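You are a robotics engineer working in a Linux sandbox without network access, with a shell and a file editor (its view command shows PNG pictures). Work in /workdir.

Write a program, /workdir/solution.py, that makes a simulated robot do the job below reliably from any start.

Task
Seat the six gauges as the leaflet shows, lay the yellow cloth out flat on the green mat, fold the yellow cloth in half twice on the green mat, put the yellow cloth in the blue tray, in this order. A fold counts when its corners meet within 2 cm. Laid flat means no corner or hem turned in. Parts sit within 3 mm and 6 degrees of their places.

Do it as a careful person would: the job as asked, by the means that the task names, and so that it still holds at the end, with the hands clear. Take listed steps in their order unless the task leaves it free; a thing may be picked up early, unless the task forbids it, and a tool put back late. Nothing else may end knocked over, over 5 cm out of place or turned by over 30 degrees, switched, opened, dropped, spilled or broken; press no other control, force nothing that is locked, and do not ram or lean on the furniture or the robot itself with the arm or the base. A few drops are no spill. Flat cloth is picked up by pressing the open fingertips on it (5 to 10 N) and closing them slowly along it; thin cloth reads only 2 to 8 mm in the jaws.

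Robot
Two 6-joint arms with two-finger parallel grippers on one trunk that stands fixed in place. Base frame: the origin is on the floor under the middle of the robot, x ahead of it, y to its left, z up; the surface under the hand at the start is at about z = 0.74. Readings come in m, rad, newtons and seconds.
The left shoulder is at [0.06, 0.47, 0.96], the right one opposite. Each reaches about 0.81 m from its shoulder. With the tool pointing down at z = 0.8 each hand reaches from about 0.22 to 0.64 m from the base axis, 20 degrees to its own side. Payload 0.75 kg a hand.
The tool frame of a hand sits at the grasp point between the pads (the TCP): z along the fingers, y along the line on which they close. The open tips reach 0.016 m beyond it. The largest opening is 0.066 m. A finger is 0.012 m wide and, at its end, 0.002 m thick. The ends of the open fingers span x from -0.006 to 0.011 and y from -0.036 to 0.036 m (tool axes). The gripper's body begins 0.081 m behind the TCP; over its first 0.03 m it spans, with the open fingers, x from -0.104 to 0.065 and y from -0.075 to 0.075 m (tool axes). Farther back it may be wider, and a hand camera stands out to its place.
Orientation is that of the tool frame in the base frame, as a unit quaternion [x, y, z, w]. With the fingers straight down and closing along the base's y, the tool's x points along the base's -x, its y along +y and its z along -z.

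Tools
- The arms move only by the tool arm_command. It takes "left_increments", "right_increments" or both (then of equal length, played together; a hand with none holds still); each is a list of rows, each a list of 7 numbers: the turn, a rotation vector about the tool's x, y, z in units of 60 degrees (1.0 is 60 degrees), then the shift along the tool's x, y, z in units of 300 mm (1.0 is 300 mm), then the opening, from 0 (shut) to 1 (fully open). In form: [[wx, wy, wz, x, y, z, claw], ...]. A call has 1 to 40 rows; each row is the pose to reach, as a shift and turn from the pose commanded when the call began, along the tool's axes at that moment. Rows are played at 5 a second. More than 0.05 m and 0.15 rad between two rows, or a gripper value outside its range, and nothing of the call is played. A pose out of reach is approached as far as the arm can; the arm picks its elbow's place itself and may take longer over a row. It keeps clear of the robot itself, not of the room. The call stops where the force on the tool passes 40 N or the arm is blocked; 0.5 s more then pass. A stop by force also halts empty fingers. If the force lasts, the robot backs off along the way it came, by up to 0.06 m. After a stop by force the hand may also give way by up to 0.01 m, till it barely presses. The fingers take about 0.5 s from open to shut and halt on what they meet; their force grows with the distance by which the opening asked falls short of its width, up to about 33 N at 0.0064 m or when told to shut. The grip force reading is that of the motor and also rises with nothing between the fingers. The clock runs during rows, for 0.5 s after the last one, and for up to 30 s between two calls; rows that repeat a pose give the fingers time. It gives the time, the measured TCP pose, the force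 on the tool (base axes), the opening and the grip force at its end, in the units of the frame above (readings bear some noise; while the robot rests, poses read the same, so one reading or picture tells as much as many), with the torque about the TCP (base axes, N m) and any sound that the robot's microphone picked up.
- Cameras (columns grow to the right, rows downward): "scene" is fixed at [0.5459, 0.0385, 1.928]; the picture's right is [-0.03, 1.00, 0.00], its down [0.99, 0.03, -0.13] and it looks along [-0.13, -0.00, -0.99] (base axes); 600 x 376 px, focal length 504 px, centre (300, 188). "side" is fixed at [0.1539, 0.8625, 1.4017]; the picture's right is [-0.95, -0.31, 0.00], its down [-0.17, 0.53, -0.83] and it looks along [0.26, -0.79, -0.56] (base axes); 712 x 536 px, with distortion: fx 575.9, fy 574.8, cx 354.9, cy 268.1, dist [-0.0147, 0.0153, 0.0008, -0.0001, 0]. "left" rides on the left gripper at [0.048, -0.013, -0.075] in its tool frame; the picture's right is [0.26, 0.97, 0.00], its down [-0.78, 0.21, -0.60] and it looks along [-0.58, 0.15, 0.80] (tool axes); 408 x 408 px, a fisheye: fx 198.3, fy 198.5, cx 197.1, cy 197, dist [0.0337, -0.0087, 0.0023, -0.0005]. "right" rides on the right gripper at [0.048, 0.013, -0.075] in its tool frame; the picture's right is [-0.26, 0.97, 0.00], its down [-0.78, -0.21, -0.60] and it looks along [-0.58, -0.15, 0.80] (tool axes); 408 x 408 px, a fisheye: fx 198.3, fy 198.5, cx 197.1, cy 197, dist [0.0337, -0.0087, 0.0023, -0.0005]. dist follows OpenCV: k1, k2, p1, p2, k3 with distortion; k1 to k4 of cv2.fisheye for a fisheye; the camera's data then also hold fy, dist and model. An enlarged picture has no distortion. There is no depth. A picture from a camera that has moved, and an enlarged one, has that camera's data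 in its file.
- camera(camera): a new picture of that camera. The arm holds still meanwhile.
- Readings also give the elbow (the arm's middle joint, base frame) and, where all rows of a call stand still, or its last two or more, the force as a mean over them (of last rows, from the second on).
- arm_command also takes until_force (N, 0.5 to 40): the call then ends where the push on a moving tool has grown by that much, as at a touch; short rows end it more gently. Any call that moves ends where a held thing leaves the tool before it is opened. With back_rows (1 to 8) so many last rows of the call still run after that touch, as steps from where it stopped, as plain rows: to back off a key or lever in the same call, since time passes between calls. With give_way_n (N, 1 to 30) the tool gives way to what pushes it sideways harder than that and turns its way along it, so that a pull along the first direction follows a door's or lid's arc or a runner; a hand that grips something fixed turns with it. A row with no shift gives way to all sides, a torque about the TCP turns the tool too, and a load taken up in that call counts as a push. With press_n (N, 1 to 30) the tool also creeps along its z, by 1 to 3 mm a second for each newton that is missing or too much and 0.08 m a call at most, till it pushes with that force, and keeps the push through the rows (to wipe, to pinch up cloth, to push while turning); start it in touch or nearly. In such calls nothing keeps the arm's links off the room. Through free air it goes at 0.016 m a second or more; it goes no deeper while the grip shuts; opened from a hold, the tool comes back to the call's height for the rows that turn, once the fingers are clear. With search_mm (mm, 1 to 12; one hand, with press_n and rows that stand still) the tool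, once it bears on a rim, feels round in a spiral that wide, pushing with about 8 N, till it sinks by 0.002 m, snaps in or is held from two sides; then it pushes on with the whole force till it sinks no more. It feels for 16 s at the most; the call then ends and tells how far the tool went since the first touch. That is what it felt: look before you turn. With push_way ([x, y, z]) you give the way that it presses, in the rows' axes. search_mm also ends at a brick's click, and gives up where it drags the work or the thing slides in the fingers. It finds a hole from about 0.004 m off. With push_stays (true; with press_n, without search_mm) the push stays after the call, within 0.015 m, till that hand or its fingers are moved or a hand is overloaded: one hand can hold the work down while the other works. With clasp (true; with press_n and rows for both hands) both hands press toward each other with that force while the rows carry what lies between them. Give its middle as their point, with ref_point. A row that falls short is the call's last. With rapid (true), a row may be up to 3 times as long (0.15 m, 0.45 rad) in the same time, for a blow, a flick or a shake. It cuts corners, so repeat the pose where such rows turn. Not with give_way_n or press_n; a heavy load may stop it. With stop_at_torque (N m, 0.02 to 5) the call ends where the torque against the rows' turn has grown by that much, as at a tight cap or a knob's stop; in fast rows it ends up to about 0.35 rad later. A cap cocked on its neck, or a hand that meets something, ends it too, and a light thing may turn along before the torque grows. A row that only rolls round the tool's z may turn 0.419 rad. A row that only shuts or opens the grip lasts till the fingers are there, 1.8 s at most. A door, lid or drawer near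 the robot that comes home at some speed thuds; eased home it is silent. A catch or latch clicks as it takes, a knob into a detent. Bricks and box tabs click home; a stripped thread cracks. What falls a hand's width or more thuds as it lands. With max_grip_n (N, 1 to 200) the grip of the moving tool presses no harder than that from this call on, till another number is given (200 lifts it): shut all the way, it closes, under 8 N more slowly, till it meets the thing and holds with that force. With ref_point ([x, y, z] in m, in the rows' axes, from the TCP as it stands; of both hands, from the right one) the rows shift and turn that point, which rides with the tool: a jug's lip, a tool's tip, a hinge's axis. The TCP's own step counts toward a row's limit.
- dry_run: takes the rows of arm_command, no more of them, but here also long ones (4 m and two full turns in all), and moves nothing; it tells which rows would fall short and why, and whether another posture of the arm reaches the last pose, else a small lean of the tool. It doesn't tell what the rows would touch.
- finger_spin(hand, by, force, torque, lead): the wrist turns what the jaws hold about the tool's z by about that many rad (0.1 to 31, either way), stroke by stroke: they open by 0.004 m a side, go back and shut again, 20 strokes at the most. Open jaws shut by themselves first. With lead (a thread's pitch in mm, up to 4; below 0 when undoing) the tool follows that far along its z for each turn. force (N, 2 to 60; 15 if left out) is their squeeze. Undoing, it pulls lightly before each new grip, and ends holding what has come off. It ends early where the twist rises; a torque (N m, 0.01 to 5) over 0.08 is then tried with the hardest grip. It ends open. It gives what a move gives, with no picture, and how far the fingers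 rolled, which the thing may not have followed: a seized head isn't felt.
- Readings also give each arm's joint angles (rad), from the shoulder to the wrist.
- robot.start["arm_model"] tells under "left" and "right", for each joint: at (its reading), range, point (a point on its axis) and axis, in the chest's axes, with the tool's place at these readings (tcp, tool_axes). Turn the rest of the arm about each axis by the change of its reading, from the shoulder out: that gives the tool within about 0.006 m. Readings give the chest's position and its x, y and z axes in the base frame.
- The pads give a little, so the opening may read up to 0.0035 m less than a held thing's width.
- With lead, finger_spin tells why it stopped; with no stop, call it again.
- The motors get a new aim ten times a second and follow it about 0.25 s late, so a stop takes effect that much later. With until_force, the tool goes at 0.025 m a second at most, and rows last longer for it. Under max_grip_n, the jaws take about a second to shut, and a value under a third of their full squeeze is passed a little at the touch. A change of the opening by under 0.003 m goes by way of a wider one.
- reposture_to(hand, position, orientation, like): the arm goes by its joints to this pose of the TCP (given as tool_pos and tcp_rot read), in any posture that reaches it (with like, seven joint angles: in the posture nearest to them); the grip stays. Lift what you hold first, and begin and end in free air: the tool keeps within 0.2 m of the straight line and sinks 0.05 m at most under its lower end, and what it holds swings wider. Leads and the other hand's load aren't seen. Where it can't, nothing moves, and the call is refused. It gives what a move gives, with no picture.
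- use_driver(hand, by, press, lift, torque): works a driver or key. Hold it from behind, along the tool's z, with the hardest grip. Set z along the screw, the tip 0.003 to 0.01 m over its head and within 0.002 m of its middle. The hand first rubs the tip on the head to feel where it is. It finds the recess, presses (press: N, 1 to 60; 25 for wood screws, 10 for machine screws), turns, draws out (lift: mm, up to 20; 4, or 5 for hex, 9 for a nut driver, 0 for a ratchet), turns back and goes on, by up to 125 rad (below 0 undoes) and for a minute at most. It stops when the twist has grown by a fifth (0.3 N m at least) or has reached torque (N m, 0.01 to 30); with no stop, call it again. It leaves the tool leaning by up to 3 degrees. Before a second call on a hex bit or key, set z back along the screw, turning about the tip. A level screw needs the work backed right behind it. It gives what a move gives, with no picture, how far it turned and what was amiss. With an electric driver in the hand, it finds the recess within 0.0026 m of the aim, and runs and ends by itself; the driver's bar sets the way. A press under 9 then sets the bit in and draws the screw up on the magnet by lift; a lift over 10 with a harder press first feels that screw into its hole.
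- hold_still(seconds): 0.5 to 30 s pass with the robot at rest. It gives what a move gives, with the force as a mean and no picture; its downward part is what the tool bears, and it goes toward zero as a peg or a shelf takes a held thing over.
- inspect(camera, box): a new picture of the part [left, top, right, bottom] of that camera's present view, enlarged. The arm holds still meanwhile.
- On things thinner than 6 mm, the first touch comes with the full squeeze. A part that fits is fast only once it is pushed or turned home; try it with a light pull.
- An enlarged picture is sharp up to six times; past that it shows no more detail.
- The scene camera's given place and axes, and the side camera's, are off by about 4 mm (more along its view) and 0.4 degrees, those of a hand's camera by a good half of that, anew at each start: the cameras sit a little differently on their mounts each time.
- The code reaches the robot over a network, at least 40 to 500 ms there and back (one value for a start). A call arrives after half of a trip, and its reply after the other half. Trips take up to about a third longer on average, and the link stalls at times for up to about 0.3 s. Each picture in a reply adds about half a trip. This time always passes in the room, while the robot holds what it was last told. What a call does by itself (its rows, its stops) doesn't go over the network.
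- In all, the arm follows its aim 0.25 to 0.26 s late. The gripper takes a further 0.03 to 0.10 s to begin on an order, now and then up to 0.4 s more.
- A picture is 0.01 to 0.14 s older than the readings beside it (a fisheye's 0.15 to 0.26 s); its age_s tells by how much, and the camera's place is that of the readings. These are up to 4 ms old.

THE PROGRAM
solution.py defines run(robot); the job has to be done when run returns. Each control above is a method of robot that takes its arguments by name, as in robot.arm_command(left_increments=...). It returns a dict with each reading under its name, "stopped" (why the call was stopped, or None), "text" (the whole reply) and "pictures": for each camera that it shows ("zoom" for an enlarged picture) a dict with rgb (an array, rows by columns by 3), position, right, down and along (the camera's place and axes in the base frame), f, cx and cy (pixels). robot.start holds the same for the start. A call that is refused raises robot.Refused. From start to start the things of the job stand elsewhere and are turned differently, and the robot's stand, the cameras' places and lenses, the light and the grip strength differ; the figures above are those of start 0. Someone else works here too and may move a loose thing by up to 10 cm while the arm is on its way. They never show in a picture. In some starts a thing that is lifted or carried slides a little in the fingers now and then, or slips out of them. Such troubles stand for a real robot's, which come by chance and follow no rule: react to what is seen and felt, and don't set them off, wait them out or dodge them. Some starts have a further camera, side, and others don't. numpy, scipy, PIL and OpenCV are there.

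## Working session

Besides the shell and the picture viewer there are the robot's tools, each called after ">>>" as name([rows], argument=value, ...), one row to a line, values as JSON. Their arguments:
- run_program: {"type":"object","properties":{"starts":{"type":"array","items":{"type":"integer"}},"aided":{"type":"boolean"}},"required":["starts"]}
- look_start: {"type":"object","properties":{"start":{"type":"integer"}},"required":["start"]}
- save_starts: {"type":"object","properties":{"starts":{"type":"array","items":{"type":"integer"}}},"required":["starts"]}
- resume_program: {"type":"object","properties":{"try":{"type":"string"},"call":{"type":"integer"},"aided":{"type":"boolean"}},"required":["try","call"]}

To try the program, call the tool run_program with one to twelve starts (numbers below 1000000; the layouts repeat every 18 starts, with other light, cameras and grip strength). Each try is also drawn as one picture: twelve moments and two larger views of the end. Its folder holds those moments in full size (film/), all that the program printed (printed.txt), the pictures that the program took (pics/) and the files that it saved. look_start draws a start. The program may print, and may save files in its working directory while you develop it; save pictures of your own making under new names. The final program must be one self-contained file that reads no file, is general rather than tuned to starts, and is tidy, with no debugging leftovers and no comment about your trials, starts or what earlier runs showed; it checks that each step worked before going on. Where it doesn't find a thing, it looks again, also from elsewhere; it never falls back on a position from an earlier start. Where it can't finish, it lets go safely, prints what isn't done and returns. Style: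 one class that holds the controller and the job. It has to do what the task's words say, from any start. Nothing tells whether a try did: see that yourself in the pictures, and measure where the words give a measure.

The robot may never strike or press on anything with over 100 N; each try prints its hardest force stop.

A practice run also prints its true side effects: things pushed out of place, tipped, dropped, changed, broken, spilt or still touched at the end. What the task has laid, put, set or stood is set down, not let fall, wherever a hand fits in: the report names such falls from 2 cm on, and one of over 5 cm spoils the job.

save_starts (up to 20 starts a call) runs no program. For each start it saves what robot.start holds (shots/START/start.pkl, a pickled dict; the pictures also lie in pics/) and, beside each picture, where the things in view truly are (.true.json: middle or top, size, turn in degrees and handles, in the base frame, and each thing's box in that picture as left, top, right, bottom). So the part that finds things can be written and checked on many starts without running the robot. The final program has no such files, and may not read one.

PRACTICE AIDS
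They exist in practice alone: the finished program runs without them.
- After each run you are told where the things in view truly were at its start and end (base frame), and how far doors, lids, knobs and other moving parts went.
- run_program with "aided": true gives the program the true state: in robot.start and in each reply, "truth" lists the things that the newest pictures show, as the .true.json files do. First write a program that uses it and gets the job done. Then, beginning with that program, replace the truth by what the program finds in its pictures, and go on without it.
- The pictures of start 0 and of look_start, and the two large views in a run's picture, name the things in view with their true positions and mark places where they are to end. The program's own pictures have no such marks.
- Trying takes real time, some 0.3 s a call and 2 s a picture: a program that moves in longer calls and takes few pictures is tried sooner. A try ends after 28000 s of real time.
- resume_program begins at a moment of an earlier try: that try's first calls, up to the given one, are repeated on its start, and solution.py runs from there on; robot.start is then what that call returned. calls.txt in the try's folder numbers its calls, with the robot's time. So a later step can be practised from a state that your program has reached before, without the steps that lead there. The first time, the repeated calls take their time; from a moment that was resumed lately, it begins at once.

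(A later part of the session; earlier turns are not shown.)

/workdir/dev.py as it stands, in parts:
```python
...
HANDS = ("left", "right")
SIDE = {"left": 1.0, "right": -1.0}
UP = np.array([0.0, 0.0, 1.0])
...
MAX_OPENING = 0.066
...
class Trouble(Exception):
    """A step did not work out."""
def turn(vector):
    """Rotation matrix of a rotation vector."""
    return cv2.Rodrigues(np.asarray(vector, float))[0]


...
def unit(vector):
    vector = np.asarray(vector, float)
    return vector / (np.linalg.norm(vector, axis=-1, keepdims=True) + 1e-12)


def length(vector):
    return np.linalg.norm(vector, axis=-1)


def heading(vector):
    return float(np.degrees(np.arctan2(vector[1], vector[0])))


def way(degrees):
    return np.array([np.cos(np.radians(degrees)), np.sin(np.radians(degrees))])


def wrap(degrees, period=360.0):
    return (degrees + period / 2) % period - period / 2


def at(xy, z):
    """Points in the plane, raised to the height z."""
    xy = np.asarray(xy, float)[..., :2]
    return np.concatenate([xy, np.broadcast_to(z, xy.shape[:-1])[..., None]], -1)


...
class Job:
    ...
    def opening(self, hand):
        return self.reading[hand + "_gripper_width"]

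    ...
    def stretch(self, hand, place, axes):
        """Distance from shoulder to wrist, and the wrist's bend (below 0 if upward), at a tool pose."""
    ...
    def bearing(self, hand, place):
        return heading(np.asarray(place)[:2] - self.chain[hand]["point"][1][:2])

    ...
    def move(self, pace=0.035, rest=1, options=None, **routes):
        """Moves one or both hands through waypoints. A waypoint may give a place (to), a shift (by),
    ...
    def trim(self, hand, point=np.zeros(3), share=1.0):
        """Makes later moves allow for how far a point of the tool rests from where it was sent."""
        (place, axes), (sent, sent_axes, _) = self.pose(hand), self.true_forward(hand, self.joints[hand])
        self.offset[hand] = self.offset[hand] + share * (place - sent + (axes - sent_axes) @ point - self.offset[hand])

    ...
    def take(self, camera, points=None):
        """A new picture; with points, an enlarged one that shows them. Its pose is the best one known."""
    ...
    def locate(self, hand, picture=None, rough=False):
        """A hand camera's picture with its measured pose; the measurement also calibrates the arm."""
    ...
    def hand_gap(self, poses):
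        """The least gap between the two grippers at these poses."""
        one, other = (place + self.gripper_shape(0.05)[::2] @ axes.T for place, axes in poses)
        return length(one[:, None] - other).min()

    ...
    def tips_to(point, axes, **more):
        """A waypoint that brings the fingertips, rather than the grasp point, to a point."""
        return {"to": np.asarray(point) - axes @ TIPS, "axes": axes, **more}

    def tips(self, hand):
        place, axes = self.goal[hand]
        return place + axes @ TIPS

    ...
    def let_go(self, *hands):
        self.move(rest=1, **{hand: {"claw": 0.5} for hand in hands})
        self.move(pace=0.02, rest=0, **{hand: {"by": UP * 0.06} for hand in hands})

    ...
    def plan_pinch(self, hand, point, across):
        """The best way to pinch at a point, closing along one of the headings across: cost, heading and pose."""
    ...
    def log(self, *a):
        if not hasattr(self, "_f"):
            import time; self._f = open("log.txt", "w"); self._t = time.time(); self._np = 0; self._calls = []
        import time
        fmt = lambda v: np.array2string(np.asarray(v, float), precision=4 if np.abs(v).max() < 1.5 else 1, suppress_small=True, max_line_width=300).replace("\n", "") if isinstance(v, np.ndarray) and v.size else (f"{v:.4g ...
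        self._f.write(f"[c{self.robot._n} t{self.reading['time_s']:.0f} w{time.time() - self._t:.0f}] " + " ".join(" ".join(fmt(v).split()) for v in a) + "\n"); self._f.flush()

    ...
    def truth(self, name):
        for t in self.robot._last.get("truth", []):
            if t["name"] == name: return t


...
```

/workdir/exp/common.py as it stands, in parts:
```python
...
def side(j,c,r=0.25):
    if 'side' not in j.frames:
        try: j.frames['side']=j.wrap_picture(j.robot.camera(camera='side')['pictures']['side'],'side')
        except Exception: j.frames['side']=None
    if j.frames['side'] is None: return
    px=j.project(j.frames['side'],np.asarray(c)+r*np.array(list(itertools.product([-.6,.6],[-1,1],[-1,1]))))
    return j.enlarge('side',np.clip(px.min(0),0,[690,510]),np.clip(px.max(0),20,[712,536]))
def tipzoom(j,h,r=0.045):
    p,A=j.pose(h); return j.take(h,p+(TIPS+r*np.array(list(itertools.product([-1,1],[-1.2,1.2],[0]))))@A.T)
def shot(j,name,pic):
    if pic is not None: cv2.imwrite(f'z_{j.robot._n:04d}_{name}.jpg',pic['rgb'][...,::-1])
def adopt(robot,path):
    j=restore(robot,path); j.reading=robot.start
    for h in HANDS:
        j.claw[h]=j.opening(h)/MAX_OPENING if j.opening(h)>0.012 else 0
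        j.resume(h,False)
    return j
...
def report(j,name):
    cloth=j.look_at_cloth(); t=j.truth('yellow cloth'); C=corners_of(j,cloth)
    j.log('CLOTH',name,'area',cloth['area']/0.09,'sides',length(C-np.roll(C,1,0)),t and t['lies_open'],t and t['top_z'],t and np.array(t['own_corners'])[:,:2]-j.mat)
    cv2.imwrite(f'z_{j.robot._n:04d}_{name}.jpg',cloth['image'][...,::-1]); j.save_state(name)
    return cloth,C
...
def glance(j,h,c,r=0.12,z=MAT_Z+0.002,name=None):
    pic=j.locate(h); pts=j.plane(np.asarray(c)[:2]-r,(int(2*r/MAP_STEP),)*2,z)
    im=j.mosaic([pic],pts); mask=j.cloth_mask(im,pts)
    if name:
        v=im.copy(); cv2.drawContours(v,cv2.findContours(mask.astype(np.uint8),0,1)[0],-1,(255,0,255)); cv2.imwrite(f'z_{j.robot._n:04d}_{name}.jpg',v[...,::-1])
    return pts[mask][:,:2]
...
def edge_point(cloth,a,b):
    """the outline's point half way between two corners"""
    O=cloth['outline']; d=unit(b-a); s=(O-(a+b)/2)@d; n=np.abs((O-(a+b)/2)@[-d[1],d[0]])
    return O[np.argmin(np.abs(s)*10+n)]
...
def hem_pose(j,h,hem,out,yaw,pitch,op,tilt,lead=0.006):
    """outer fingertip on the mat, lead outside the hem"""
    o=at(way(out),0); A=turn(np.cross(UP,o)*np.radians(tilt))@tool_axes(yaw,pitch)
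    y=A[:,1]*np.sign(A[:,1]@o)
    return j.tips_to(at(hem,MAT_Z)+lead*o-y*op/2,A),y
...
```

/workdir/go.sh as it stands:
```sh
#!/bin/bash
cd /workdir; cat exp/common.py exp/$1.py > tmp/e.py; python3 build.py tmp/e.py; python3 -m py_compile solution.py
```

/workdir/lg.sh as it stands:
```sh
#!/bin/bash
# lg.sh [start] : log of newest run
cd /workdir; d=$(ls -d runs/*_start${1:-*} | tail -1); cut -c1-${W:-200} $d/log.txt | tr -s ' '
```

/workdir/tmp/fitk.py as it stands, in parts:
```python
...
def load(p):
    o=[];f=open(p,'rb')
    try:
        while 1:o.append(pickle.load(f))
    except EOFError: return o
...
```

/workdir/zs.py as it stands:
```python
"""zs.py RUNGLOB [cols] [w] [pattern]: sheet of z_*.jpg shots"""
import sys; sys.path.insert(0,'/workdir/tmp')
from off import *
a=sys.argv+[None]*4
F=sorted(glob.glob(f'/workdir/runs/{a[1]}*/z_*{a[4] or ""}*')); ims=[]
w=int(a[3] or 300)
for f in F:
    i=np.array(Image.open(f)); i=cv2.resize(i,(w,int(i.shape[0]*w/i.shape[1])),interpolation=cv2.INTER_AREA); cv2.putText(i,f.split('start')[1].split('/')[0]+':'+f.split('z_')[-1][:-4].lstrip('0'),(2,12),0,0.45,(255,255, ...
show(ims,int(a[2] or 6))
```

View /workdir/tmp/sheet.png

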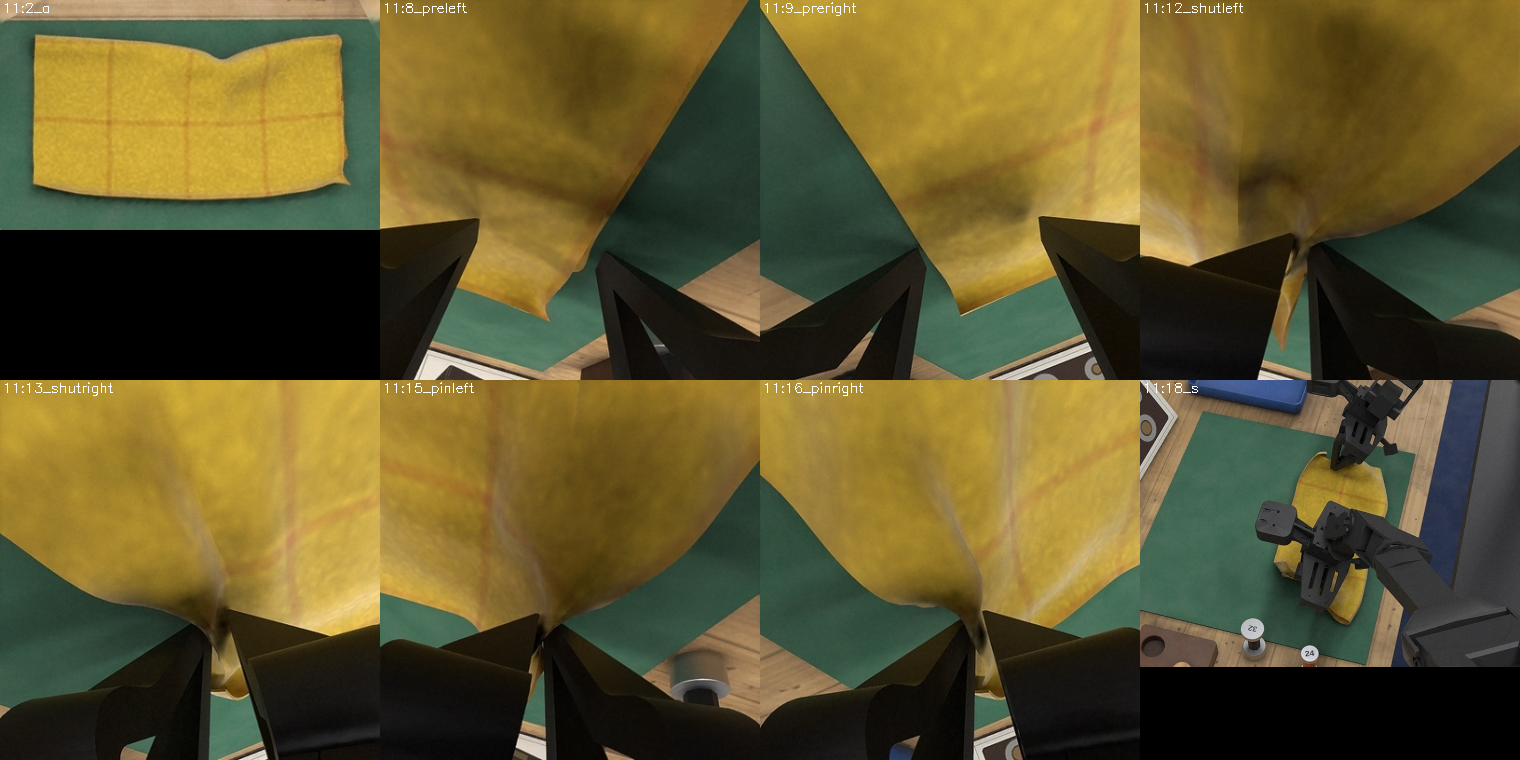

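```bash
cd /workdir && python3 - <<'EOF'
import pickle,numpy as np
s=pickle.load(open('shots/0/start.pkl','rb'))
for h in ('left','right'): print(s['arm_model'][h]['range'], s['arm_model'][h]['at'])
EOF
cat tmp/off.py
```

```text
[[-3.05433, 3.05433], [-1.81514, 1.22173], [0.0, 0.0], [0.03491, 3.10669], [-3.05433, 3.05433], [-1.8326, 2.19911], [-3.05433, 3.05433]] [0.90059, 0.27279, 0.0, 1.41215, -0.00035, 1.47096, 0.89832]
[[-3.05433, 3.05433], [-1.81514, 1.22173], [0.0, 0.0], [0.03491, 3.10669], [-3.05433, 3.05433], [-1.8326, 2.19911], [-3.05433, 3.05433]] [0.87371, 0.10873, 0.0, 1.39539, -0.0014, 1.64742, 0.87232]
import pickle,sys,numpy as np,cv2,json,glob,time
sys.path.insert(0,'/workdir')
from dev import *
from PIL import Image
def blank(quiet=False):
    j=Job.__new__(Job); j.__dict__.update(pickle.load(open('/workdir/runs/019_start1/state_n0.pkl','rb'))); j.seated=[]
    j.log=(lambda *a: 0) if quiet else (lambda *a: print(*[np.round(v,2) if isinstance(v,(np.ndarray,float)) else v for v in a])); j.dump=lambda *a,**k:0; j.robot=type('R',(),{'_last':{}}); return j
def L(f): return pickle.load(open(f,'rb'))
def show(ims,cols,w=None,name='sheet'):
    ims=[np.asarray(i) if np.ndim(i)==3 else np.dstack([np.clip(np.asarray(i,float)*255,0,255).astype(np.uint8)]*3) for i in ims]
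    if w: ims=[cv2.resize(i,(w,int(i.shape[0]*w/i.shape[1])),interpolation=cv2.INTER_AREA if w<i.shape[1] else cv2.INTER_CUBIC) for i in ims]
    H=max(i.shape[0] for i in ims); W=max(i.shape[1] for i in ims); T=np.zeros((H*-(-len(ims)//cols),W*cols,3),np.uint8)
    for n,i in enumerate(ims): T[n//cols*H:n//cols*H+i.shape[0],n%cols*W:n%cols*W+i.shape[1]]=i
    Image.fromarray(T).save(f'/workdir/tmp/{name}.png')
```

```bash
cd /workdir && cat >> exp/common.py <<'EOF'
def within_reach(j,h,point,axes):
    across=at(way(j.bearing(h,point)-90),0)
    for lean in sorted(range(-30,91),key=abs):
        pose=j.tips_to(point,turn(across*np.radians(lean))@axes); d,b=j.stretch(h,pose['to'],pose['axes'])
        if d<0.56 and 0.4<b<2.0: return pose
    raise Trouble(f'reach {h} {point}')
def hold(j,slack=0.002):
    L,R=j.tips('left'),j.tips('right'); t=wrap(heading(L-R)-90)
    return dict(mid=(L+R)/2,t=t,span=length(L-R)-slack,axes={h:turn(-UP*np.radians(t))@j.goal[h][1] for h in HANDS})
def routes(j,g,path):
    return {h:[within_reach(j,h,np.array(p[:3])+at(way(90+p[3]),0)*SIDE[h]*g['span']/2,turn(UP*np.radians(p[3]))@g['axes'][h]) for p in path] for h in HANDS}
def pinch2(j,P,op,force=7,sweep=None,pics=False,lift=0.02):
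    """sweep: per hand shift while closing"""
    H=list(P); sweep=sweep or {h:np.zeros(3) for h in H}
    j.move(**{h:[{'to':at(P[h]['to'],0.90),'axes':P[h]['axes'],'claw':op/MAX_OPENING},{'to':P[h]['to']+UP*0.035}] for h in H})
    for h in H: j.locate(h); j.trim(h)
    j.move(pace=0.012,**{h:{'to':P[h]['to']+UP*0.005} for h in H})
    j.move(rest=0,options={'press_n':force,'push_way':unit(sum(-UP@P[h]['axes'] for h in H)).tolist()},**{h:{'rows':5} for h in H})
    if pics:
        for h in H: shot(j,'pre'+h,tipzoom(j,h))
    for step in ({h:{'claw':0.16,'rows':5,'by':sweep[h]*(1-0.16*MAX_OPENING/op)} for h in H},{h:[{'claw':0.08,'by':UP*0.004},{'claw':0,'by':UP*0.002}] for h in H}):
        try: j.move(rest=0,**step)
        except Trouble as e: j.log('close',e)
    try: j.move(pace=0.012,**{h:[{'claw':0},{'by':UP*lift}] for h in H})
    except Trouble as e: j.log('lift',e)
    for h in H:
        place,axes=j.aim[h]; j.aim[h]=place+UP*(j.pose(h)[0]-j.goal[h][0]),axes
    j.log('PINCH',*[(j.opening(h),j.reading[h+'_finger_force']) for h in H])
    if pics:
        for h in H: shot(j,'pin'+h,tipzoom(j,h))
    return all(map(j.holds_cloth,H))
def dfold1(j,cloth,C,ins=0.011,op=0.055,pics=False,t1=85):
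    m=j.mat; A,B=edge_point(cloth,C[0],C[3]),edge_point(cloth,C[1],C[2]); d=unit(B-A); P={}
    for h,p in (('left',A+ins*d),('right',B-ins*d)): P[h]=j.plan_pinch(h,p,[(heading(d)+90,0)])[2]
    if not pinch2(j,P,op,pics=pics): j.let_go(*HANDS); return
    g=hold(j); e=np.array([m[0]-0.035,max(-0.135,m[1]-0.15)]); X=lambda s,z:(*(e+s*way(t1)),z,t1)
    j.move(pace=0.025,rest=3,**routes(j,g,[(*g['mid'][:2],0.9,g['t']),(*g['mid'][:2],0.93,t1/3),(*(e+0.17*way(t1)),0.93,t1*2/3),X(0.2,0.915)]))
    if pics: shot(j,'hang',side(j,at(e,0.85),0.2))
    j.move(pace=0.02,rest=1,**routes(j,g,[X(0.17,0.875),X(0.1,0.82),X(0.04,0.775),X(0,0.753)]))
    if pics: shot(j,'end',side(j,at(e,0.76),0.17))
    j.let_go(*HANDS)
def zfold2(j,cloth,C,op=0.042,tilt=8,ins=0.014,pics=False):
    m=j.mat; P={}; S={}; d=unit(C[1]-C[0]); out=heading(d)-90
    for h,a in (('left',C[0]+ins*d),('right',C[1]-ins*d)):
        P[h],y=hem_pose(j,h,a,out,heading(d*SIDE[h]),32,op,tilt); S[h]=-at(y,0)*op/2+UP*y[2]*op/2
    j.log('gap',j.hand_gap([(P[h]['to'],P[h]['axes']) for h in HANDS]))
    if not pinch2(j,P,op,sweep=S,pics=pics): j.let_go(*HANDS); return
    g=hold(j); y=np.clip(-0.03,m[1]-0.1,m[1]+0.1); X=lambda x,z:(m[0]+x,y,z,0); x0=-0.185; mid=g['mid']
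    j.move(pace=0.03,rest=3,**routes(j,g,[(*(mid+[0.02,0,0.1]),g['t']),(*(mid+[0.04,0,0.22]),g['t']/2),X(-0.13,1.05),X(x0,1.04)]))
    if pics: shot(j,'hang',side(j,X(x0,0.9)[:3],0.2))
    j.move(pace=0.02,rest=1,**routes(j,g,[X(x0+0.03,1.0),X(x0+0.1,0.94),X(x0+0.20,0.865),X(x0+0.17,0.85)]))
    if pics: shot(j,'top',side(j,X(x0+0.1,0.8)[:3],0.17))
    for k in range(2):
        B={}
        for h in HANDS:
            p=glance(j,h,[m[0]+x0+0.1,y+0.075*SIDE[h]],name=pics and 'g'+h); B[h]=p[np.argmax(p@[-1,SIDE[h]])]
        j.take('scene'); j.log('B',B['left']-m,B['right']-m,'T',np.array(j.truth('yellow cloth')['own_corners'])-at(m,0))
        t=wrap(heading(B['left']-B['right'])-90); c=(B['left']+B['right'])/2+0.018*way(t)
        j.move(pace=0.015,rest=1,**routes(j,g,[(*(c+0.03*way(t)),0.79,t)] if k==0 else [(*(c+0.005*way(t)),0.768,t),(*c,0.757,t)]))
    j.let_go(*HANDS)
EOF
cat > exp/e21.py <<'EOF'
def run(robot):
    j=adopt(robot,'/workdir/runs/029_start11/state_n4.pkl')
    cloth,C=report(j,'a'); m=j.mat
    dfold1(j,cloth,C,pics=True)
    cloth,C=report(j,'b'); shot(j,'b',side(j,at(cloth['middle'],0.75),0.15))
    zfold2(j,cloth,C,pics=True)
    cloth,C=report(j,'c'); shot(j,'c',side(j,at(cloth['middle'],0.75),0.1))
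EOF
./go.sh e21
```

```text
(no output)
```

>>> resume_program(try="029_start11", call=124, aided=true)

```text
start 11: the program crashed; ended at 213 s after 15 calls; force stops 0; side effects: gauge cloth is still touched; picture: runs/044_start11/film.png
truly, at the start (base frame, m): green plug gauge middle [0.415, 0.409, 0.778], turned 58.0 degrees; orange plug gauge middle [0.345, 0.155, 0.778], turned -159.0 degrees; blue plug gauge middle [0.331, 0.231, 0.778], turned 63.0 degrees; black plug gauge middle [0.43, 0.14, 0.778], turned 1.0 degrees; small ring gauge middle [0.335, 0.406, 0.748], turned -140.0 degrees; large ring gauge middle [0.422, 0.241, 0.75], turned 90.0 degrees; yellow cloth middle [0.362, -0.429, 0.763], its own corners [[0.284, -0.436, 0.756], [0.348, -0.496, 0.742], [0.31, -0.474, 0.768], [0.378, -0.315, 0.741]], 20% lying open; green mat top [0.461, -0.08, 0.743], turned 90.0 degrees; cloth tray top [0.586, -0.415, 0.744], turned -90.0 degrees; gauge stand middle [0.536, 0.255, 0.762], turned -90.0 degrees; blue tray middle [0.586, -0.415, 0.755], turned -90.0 degrees
truly, at the end (base frame, m): green plug gauge middle [0.415, 0.409, 0.778], turned 58.0 degrees; orange plug gauge middle [0.345, 0.155, 0.778], turned -159.0 degrees; blue plug gauge middle [0.331, 0.231, 0.778], turned 63.0 degrees; black plug gauge middle [0.43, 0.14, 0.778], turned 1.0 degrees; small ring gauge middle [0.335, 0.406, 0.748], turned -140.0 degrees; large ring gauge middle [0.422, 0.241, 0.75], turned 90.0 degrees; yellow cloth middle [0.496, -0.076, 0.749], its own corners [[0.617, 0.07, 0.759], [0.388, 0.059, 0.744], [0.379, -0.221, 0.744], [0.602, -0.225, 0.76]], 83% lying open; green mat top [0.461, -0.08, 0.743], turned 90.0 degrees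; cloth tray top [0.586, -0.415, 0.744], turned -90.0 degrees; gauge stand middle [0.536, 0.255, 0.762], turned -90.0 degrees; blue tray middle [0.586, -0.415, 0.755], turned -90.0 degrees; leaflet middle [0.802, -0.054, 0.873], turned -95.0 degrees; knurled spindle nut middle [0.506, 0.49, 0.749], turned -90.0 degrees
Traceback (most recent call last):
  File "solution.py", line 1690, in run
    dfold1(j,cloth,C,pics=True)
    ~~~~~~^^^^^^^^^^^^^^^^^^^^^
  File "solution.py", line 1663, in dfold1
    j.move(pace=0.025,rest=3,**routes(j,g,[(*g['mid'][:2],0.9,g['t']),(*g['mid'][:2],0.93,t1/3),(*(e+0.17*way(t1)),0.93,t1*2/3),X(0.2,0.915)]))
                               ~~~~~~^^^^^^^^^^^^^^^^^^^^^^^^^^^^^^^^^^^^^^^^^^^^^^^^^^^^^^^^^^^^^^^^^^^^^^^^^^^^^^^^^^^^^^^^^^^^^^^^^^^^^^^^^
  File "solution.py", line 1637, in routes
    return {h:[within_reach(j,h,np.array(p[:3])+at(way(90+p[3]),0)*SIDE[h]*g['span']/2,turn(UP*np.radians(p[3]))@g['axes'][h]) for p in path] for h in HANDS}
               ~~~~~~~~~~~~^^^^^^^^^^^^^^^^^^^^^^^^^^^^^^^^^^^^^^^^^^^^^^^^^^^^^^^^^^^^^^^^^^^^^^^^^^^^^^^^^^^^^^^^^^^^^^^^^^^
  File "solution.py", line 1632, in within_reach
    raise Trouble(f'reach {h} {point}')
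<run_path>.Trouble: reach right [0.57632941 0.05251447 0.915     ]
```

```bash
cd /workdir && W=250 ./lg.sh | grep -v -e locate -e dump -e tray -e STATE -e ' mv '; python3 zs.py 044 6 290
```

```text
[c3 t199 w1] CLOTH a area 0.9545 sides [0.288 0.2796 0.2793 0.2933] 0.97 0.759 [[ 0.1791 0.1453] [-0.0939 0.1383] [-0.1109 -0.1397] [ 0.1651 -0.1477]]
[c13 t213 w19] PINCH (0.003, 2.9) (0.003, 3.9)
```

View /workdir/tmp/sheet.png

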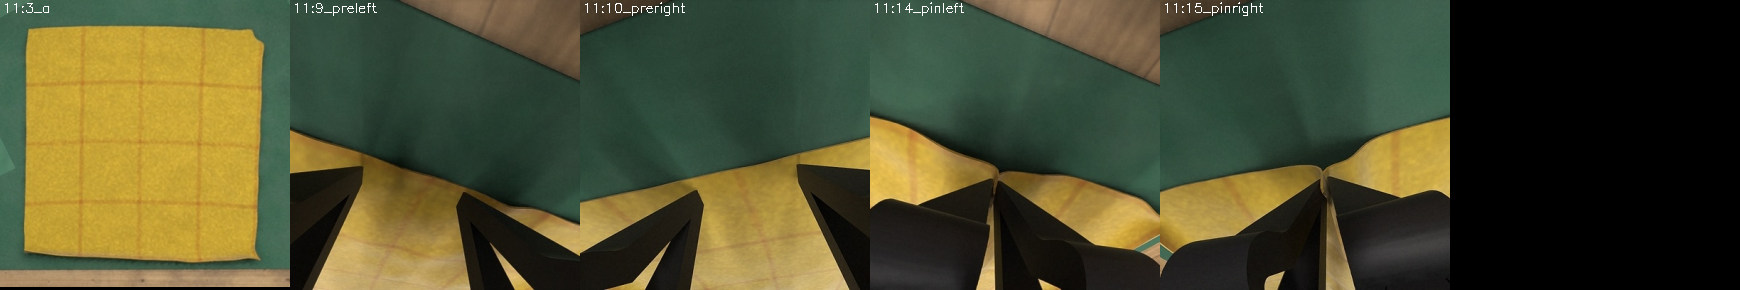

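```bash
cd /workdir && ls && wc src/* exp/common.py && cat src/p0_head.py src/init.txt src/p1_arm.py
```

```text
__pycache__
build.py
cl.py
col.py
cv.py
dev.py
exp
fit.py
fit2.py
fit3.py
fitc.py
gl.sh
go.sh
gs.py
kin.py
lg.sh
lib.py
loc.py
loc2.py
pics
ps.sh
runs
sheet.py
shots
solution.py
src
start0
tmp
zs.py
   39   252  2451 src/dbg.py
    4    32   248 src/init.txt
  103   341  2830 src/p0_head.py
  245  1565 14398 src/p1_arm.py
  334  2091 19290 src/p2_see.py
   73   484  4012 src/p3_room.py
  449  3126 27489 src/p4_gauges.py
  177  1162 10280 src/p5_cloth.py
  247   840 14864 exp/common.py
 1671  9893 95862 total
"""Seats six gauges in their stand, then spreads, folds and stows the yellow cloth.

The overhead camera makes a map of the bench. Each hand finds its true pose by matching its own
camera against that map, which also calibrates the arm. All places below are in the map's frame.
"""
import contextlib
import itertools
from collections import namedtuple

import cv2
import numpy as np
from scipy import ndimage, optimize
from scipy.spatial.transform import Rotation

HANDS = ("left", "right")
SIDE = {"left": 1.0, "right": -1.0}
UP = np.array([0.0, 0.0, 1.0])

TABLE_Z = 0.74
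MAT_Z = 0.743
MAT_SIZE = np.array([0.38, 0.40])
MAT_COLOUR = np.array([85.0, 130.0, 104.0])
MAP_ORIGIN = np.array([0.15, -0.80])
MAP_SHAPE = (750, 1650)
MAP_STEP = 0.001

MAX_OPENING = 0.066
TIP_LENGTH = 0.016
TIP_CORNER = 0.008
TIPS = np.array([0.002, 0.0, TIP_LENGTH])
WRIST_LENGTH = 0.2
FULL_REACH = 0.582
#CONSTANTS


class Trouble(Exception):
    """A step did not work out."""


def turn(vector):
    """Rotation matrix of a rotation vector."""
    return cv2.Rodrigues(np.asarray(vector, float))[0]


def turn_of(matrix):
    """Rotation vector of a rotation matrix."""
    return Rotation.from_matrix(matrix).as_rotvec()


def tool_axes(yaw, pitch=0.0):
    """Tool pointing down, its fingers leaning by pitch toward the heading yaw (degrees)."""
    return turn(UP * np.radians(yaw)) @ turn([0, -np.radians(pitch), 0]) @ np.diag([-1.0, 1.0, -1.0])


def unit(vector):
    vector = np.asarray(vector, float)
    return vector / (np.linalg.norm(vector, axis=-1, keepdims=True) + 1e-12)


def length(vector):
    return np.linalg.norm(vector, axis=-1)


def heading(vector):
    return float(np.degrees(np.arctan2(vector[1], vector[0])))


def way(degrees):
    return np.array([np.cos(np.radians(degrees)), np.sin(np.radians(degrees))])


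def wrap(degrees, period=360.0):
    return (degrees + period / 2) % period - period / 2


def at(xy, z):
    """Points in the plane, raised to the height z."""
    xy = np.asarray(xy, float)[..., :2]
    return np.concatenate([xy, np.broadcast_to(z, xy.shape[:-1])[..., None]], -1)


def disc(radius):
    return cv2.getStructuringElement(cv2.MORPH_ELLIPSE, (2 * radius + 1, 2 * radius + 1))


def blur(image, sigma):
    return cv2.GaussianBlur(image, (0, 0), sigma)


def largest_blob(mask):
    count, labels, stats, _ = cv2.connectedComponentsWithStats(mask.astype(np.uint8))
    return labels == 1 + stats[1:, 4].argmax() if count > 1 else np.zeros(mask.shape, bool)


def outline_of(mask):
    """The longest outer contour of a mask, as (row, column) points."""
    contours = cv2.findContours(mask.astype(np.uint8), cv2.RETR_EXTERNAL, cv2.CHAIN_APPROX_NONE)[0]
    return max(contours, key=len)[:, 0, ::-1].astype(float)


class Job:
    """The controller of the two arms and the job that they do."""

        self.scene_pose = self.mat = self.mat_yaw = self.mat_mask = self.map = self.tiles = None
        self.stand = self.overhead = self.outlines = self.held = None
        self.places, self.seated = {}, []
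        self.tray = self.around = None
    # ---------------------------------------------------------------- arms

    def __init__(self, robot):
        self.robot = robot
        self.reading = robot.start
        self.chain, self.aim, self.goal, self.claw = {}, {}, {}, {}
        self.joints, self.slide, self.offset = {}, {}, {}
        self.error, self.doubt, self.mount = {}, {}, {}
        self.gain, self.frames = {}, {}
        chest = np.array(robot.start["chest position"])
        used = [0, 1, 3, 4, 5, 6]
        for hand in HANDS:
            model = robot.start["arm_model"][hand]
            chain = self.chain[hand] = {
                "at": np.array(model["at"])[used], "range": np.array(model["range"])[used],
                "point": np.array(model["point"])[used] + chest, "axis": unit(np.array(model["axis"])[used]),
                "tcp": np.array(model["tcp"]) + chest,
                "axes": turn(turn_of(np.array(model["tool_axes"]).T))}
            self.aim[hand] = self.goal[hand] = chain["tcp"], chain["axes"]
            self.claw[hand] = min(1.0, self.opening(hand) / MAX_OPENING)
            self.joints[hand] = chain["at"].copy()
            self.slide[hand], self.offset[hand] = np.zeros(6), np.zeros(3)
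            self.error[hand] = np.zeros(18)
            self.doubt[hand] = np.diag(np.r_[0.02, 0.01, 0.015, 0.06, 0.025, 0.05, 0.012, 0.02, 0.02,
                                             [0.002] * 3, [0.006, 0.006, 0.03], [0.008, 0.008, 0.003]] ** 2)
            picture = self.wrap_picture(robot.start["pictures"][hand], hand)
            self.mount[hand] = {"shift": np.zeros(3), "turn": picture["axes"] @ chain["axes"],
                                "place": (picture["place"] - chain["tcp"]) @ chain["axes"]}
        #INIT

    def opening(self, hand):
        return self.reading[hand + "_gripper_width"]

    def forward(self, hand, joints):
        """Tool pose and Jacobian of the arm as its motors know it."""
        chain = self.chain[hand]
        rotation, shift, axes, points = np.eye(3), np.zeros(3), [], []
        for axis, point, angle in zip(chain["axis"], chain["point"], joints - chain["at"]):
            axes.append(rotation @ axis)
            points.append(rotation @ point + shift)
            step = turn(axis * angle)
            shift = shift + rotation @ (point - step @ point)
            rotation = rotation @ step
        place, axes = rotation @ chain["tcp"] + shift, np.array(axes)
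        return place, rotation @ chain["axes"], np.vstack([np.cross(axes, place - np.array(points)).T, axes.T])

    def true_forward(self, hand, joints):
        """The same, corrected by the calibration: joint offsets, sag, tool offset and base offset."""
        error = self.error[hand]
        bent = joints + error[:6]
        bent[[1, 2, 4]] -= error[6:9] * self.forward(hand, joints)[2][2, [1, 2, 4]]
        place, axes, jacobian = self.forward(hand, bent)
        return place + axes @ error[9:12] + error[15:], axes @ turn(error[12:15]), jacobian

    def inverse(self, hand, place, axes, joints, true=True):
        joints = joints.copy()
        for _ in range(40):
            now, now_axes, jacobian = (self.true_forward if true else self.forward)(hand, joints)
            miss = np.r_[place - now, turn_of(axes @ now_axes.T)]
            if np.abs(miss).max() < 3e-5:
                return joints
            step = np.linalg.solve(jacobian.T @ jacobian + 1e-6 * np.eye(6), jacobian.T @ miss)
            joints += step / max(1.0, np.abs(step).max() / 0.3)
        raise Trouble(f"the {hand} hand cannot reach {np.round(place, 2)}")

    def read_joints(self, hand):
        """Joint angles, refined by the finer reading of the tool's pose."""
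        rough = np.array(self.reading[hand + "_joint angles"])[[0, 1, 3, 4, 5, 6]]
        place, axes, jacobian = self.forward(hand, rough)
        miss = np.array(self.reading[hand + "_tool_pos"]) - place
        return rough + jacobian[:3].T @ np.linalg.solve(jacobian[:3] @ jacobian[:3].T + 1e-3 * np.eye(3), miss)

    def pose(self, hand):
        """Where the tool truly is."""
        return self.true_forward(hand, self.read_joints(hand))[:2]

    def learn_pose(self, hand, joints, place, axes, noise):
        """Kalman update of the calibration from one measured tool pose."""
        now, now_axes, jacobian = self.true_forward(hand, joints)
        effect = np.zeros((6, 18))
        effect[:, :6] = jacobian
        effect[:, 6:9] = -jacobian[:, [1, 2, 4]] * jacobian[2, [1, 2, 4]]
        effect[:3, 9:12] = effect[3:, 12:15] = now_axes
        effect[:3, 15:] = np.eye(3)
        doubt = self.doubt[hand] + effect.T @ effect * 1e-7
        gain = doubt @ effect.T @ np.linalg.inv(effect @ doubt @ effect.T + noise)
        self.error[hand] = self.error[hand] + gain @ np.r_[place - now, turn_of(axes @ now_axes.T)]
        self.doubt[hand] = (np.eye(18) - gain @ effect) @ doubt

    def lag(self, hand, joints, slide):
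        """How far each motor's aim must lead its joint to overcome weight and friction."""
        lever = -self.forward(hand, joints)[2][2]
        middle = np.array([2, 12 - 42 * lever[1], -9 + 20 * lever[2], -11, 1 - 45 * lever[4], 5])
        width = np.array([2.5, 4 + 27 * lever[1], 7.5, 0, 3.5, 2.5])
        return (middle + width * slide) * 1e-3

    def stretch(self, hand, place, axes):
        """Distance from shoulder to wrist, and the wrist's bend (below 0 if upward), at a tool pose."""
        wrist = place - WRIST_LENGTH * axes[:, 2] - self.chain[hand]["point"][1]
        distance = length(wrist)
        slope = np.arcsin(wrist[2] / distance) - np.arccos(min(1.0, distance / 0.606))
        forearm = np.r_[np.cos(slope) * unit(wrist[:2]), np.sin(slope)]
        under = np.r_[np.sin(slope) * unit(wrist[:2]), -np.cos(slope)]
        return distance, np.copysign(np.arccos(np.clip(forearm @ axes[:, 2], -1, 1)), under @ axes[:, 2])

    def bearing(self, hand, place):
        return heading(np.asarray(place)[:2] - self.chain[hand]["point"][1][:2])

    def least_pitch(self, hand, place, yaw, limit=0.555, most=80):
        """The smallest lean with which a place is in easy reach, or None."""
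        for pitch in range(most + 1):
            distance, bend = self.stretch(hand, place, tool_axes(yaw, pitch))
            if distance < limit and 0.4 < bend < 2.0:
                return pitch
        return None

    def easy_axes(self, hand, place, yaw=None, pitch=0):
        """A comfortable tool orientation for a place."""
        yaw = self.bearing(hand, place) if yaw is None else yaw
        least = self.least_pitch(hand, place, yaw)
        least = 45 if least is None else least
        while pitch > least and self.stretch(hand, place, tool_axes(yaw, pitch))[1] < 0.4:
            pitch -= 2
        return tool_axes(yaw, max(pitch, least))

    def plan(self, routes, pace):
        """Cuts the hands' waypoints into equally many true poses, all within reach, with their openings."""
        paths = {hand: [] for hand in routes}
        now = {hand: (*self.goal[hand], self.claw[hand]) for hand in routes}
        for points in zip(*routes.values()):
            ends, rows = {}, 1
            for hand, point in zip(routes, points):
                place, axes, claw = now[hand]
                ends[hand] = (np.asarray(point.get("to", place), float) + point.get("by", 0.0),
                              point.get("axes", axes), point.get("claw", claw))
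                rows = max(rows, point.get("rows", 1), length(ends[hand][0] - place) / pace,
                           length(turn_of(axes.T @ ends[hand][1])) / min(0.13, 8 * pace))
            for hand in routes:
                (place, axes, claw), end = now[hand], ends[hand]
                spin = turn_of(axes.T @ end[1])
                for part in np.linspace(0, 1, int(np.ceil(rows - 1e-6)) + 1)[1:]:
                    between, turned = place + part * (end[0] - place), axes @ turn(part * spin)
                    wrist = between - WRIST_LENGTH * turned[:, 2] - self.chain[hand]["point"][1]
                    excess = length(wrist[:2]) - np.sqrt(max(0.0, FULL_REACH ** 2 - wrist[2] ** 2))
                    between[:2] -= max(0.0, excess) * unit(wrist[:2])
                    paths[hand].append((between, turned, claw + part * (end[2] - claw)))
            now = ends
        return paths

    def move(self, pace=0.035, rest=1, options=None, **routes):
        """Moves one or both hands through waypoints. A waypoint may give a place (to), a shift (by),
        an orientation (axes), an opening (claw) and a least number of rows."""
        routes = {hand: route if isinstance(route, list) else [route] for hand, route in routes.items()}
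        paths, aims, ends = self.plan(routes, pace), {}, {}
        for hand, path in paths.items():
            joints, slide = self.joints[hand], self.slide[hand]
            aims[hand] = [(*self.aim[hand], self.claw[hand])]
            for place, axes, claw in path:
                before, joints = joints, self.inverse(hand, place - self.offset[hand], axes, joints)
                if abs(joints[3]) > max(2.3, abs(before[3])):
                    raise Trouble(f"the {hand} wrist would have to flip")
                slide = np.clip(slide + (joints - before) / 0.002, -1, 1)
                aims[hand].append((*self.forward(hand, joints + self.lag(hand, joints, slide))[:2], claw))
            ends[hand] = joints, slide, path[-1][:2]
        for hand in paths:
            self.joints[hand], self.slide[hand], self.goal[hand] = ends[hand]
        self.play(aims, rest, options or {})

    def play(self, aims, rest, options):
        """Sends motor aims as rows; it is trouble if they are stopped or end far from the goal."""
        rows = {hand: [] for hand in aims}
        for pairs in zip(*(zip(aim, aim[1:]) for aim in aims.values())):
            spins = [turn_of(start[1].T @ end[1]) for start, end in pairs]
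            count = max(max(length(end[0] - start[0]) / 0.048, length(spin) / 0.145, 1.0)
                        for (start, end), spin in zip(pairs, spins))
            for hand, (start, end), spin in zip(aims, pairs, spins):
                for part in np.linspace(0, 1, int(np.ceil(count)) + 1)[1:]:
                    rows[hand].append((start[0] + part * (end[0] - start[0]), start[1] @ turn(part * spin),
                                       start[2] + part * (end[2] - start[2])))
        rows = {hand: path + path[-1:] * rest for hand, path in rows.items()}
        for first in range(0, len(next(iter(rows.values()))), 40):
            call = {}
            for hand, path in rows.items():
                place, axes = self.aim[hand]
                call[hand + "_increments"] = [
                    np.r_[turn_of(axes.T @ row[1]) / (np.pi / 3), (row[0] - place) @ axes / 0.3,
                          np.clip(row[2], 0, 1)].tolist() for row in path[first:first + 40]]
            self.reading = self.robot.arm_command(**call, **options)
            for hand, path in rows.items():
                last = path[first:first + 40][-1]
                self.aim[hand], self.claw[hand] = last[:2], last[2]
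            self.trace_call(rows, options)  #dbg
            if self.reading["stopped"] or "out of reach" in self.reading["text"]:
                short = max(length(self.pose(hand)[0] - self.goal[hand][0]) for hand in rows)
                for hand in rows:
                    self.resume(hand, exact=bool(self.reading["stopped"]))
                if self.reading["stopped"] or short > 0.025:
                    raise Trouble(self.reading["stopped"] or "a pose is out of reach")
                return

    def resume(self, hand, exact):
        """Takes up the pose at which a call has left a hand."""
        joints = self.joints[hand] = self.read_joints(hand)
        self.goal[hand], self.offset[hand] = self.pose(hand), np.zeros(3)
        self.aim[hand] = self.forward(hand, joints + (0 if exact else self.lag(hand, joints, 0)))[:2]
        if self.claw[hand] > 0:
            self.claw[hand] = min(1.0, self.opening(hand) / MAX_OPENING)

    def trim(self, hand, point=np.zeros(3), share=1.0):
        """Makes later moves allow for how far a point of the tool rests from where it was sent."""
        (place, axes), (sent, sent_axes, _) = self.pose(hand), self.true_forward(hand, self.joints[hand])
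        self.offset[hand] = self.offset[hand] + share * (place - sent + (axes - sent_axes) @ point - self.offset[hand])

    def regain_posture(self, hand, place, axes):
        """Goes by the joints to a pose in free air, in the arm's usual posture."""
        joints = self.chain[hand]["at"]
        for part in np.linspace(0, 1, 9)[1:]:
            start, start_axes = self.chain[hand]["tcp"], self.chain[hand]["axes"]
            joints = self.inverse(hand, start + part * (place - start), start_axes @ turn(part * turn_of(start_axes.T @ axes)), joints)
        aim = self.forward(hand, joints + self.lag(hand, joints, 0))[:2]
        self.reading = self.robot.reposture_to(hand=hand, position=aim[0].tolist(), like=np.insert(joints, 2, 0).tolist(),
                                               orientation=Rotation.from_matrix(aim[1]).as_quat().tolist())
        self.aim[hand], self.goal[hand], self.joints[hand], self.offset[hand] = aim, (place, axes), joints, np.zeros(3)

    def park(self, *hands):
        """Raises the hands and draws them back out of the overhead camera's view."""
        routes = {}
        for hand in hands:
            place, axes = self.goal[hand]
            raised = at(place, max(place[2], 0.92))
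            if self.stretch(hand, raised, axes)[0] > 0.575:
                raised[:2] -= 0.03 * way(self.bearing(hand, place))
            between = np.array([min(place[0], 0.3), 0.25 * SIDE[hand], 1.04])
            routes[hand] = [{"to": raised}, {"to": between, "axes": self.easy_axes(hand, between)},
                            {"to": np.array([0.15, 0.22 * SIDE[hand], 1.06]), "axes": tool_axes(-70 * SIDE[hand])}]
            if length(place - routes[hand][2]["to"]) < 0.02:
                del routes[hand]
        try:
            if routes:
                self.move(pace=0.045, rest=0, **routes)
        except Trouble:
            for hand, (_, between, parked) in routes.items():
                self.regain_posture(hand, between["to"], between["axes"])
                self.move(pace=0.045, rest=0, **{hand: parked})
```

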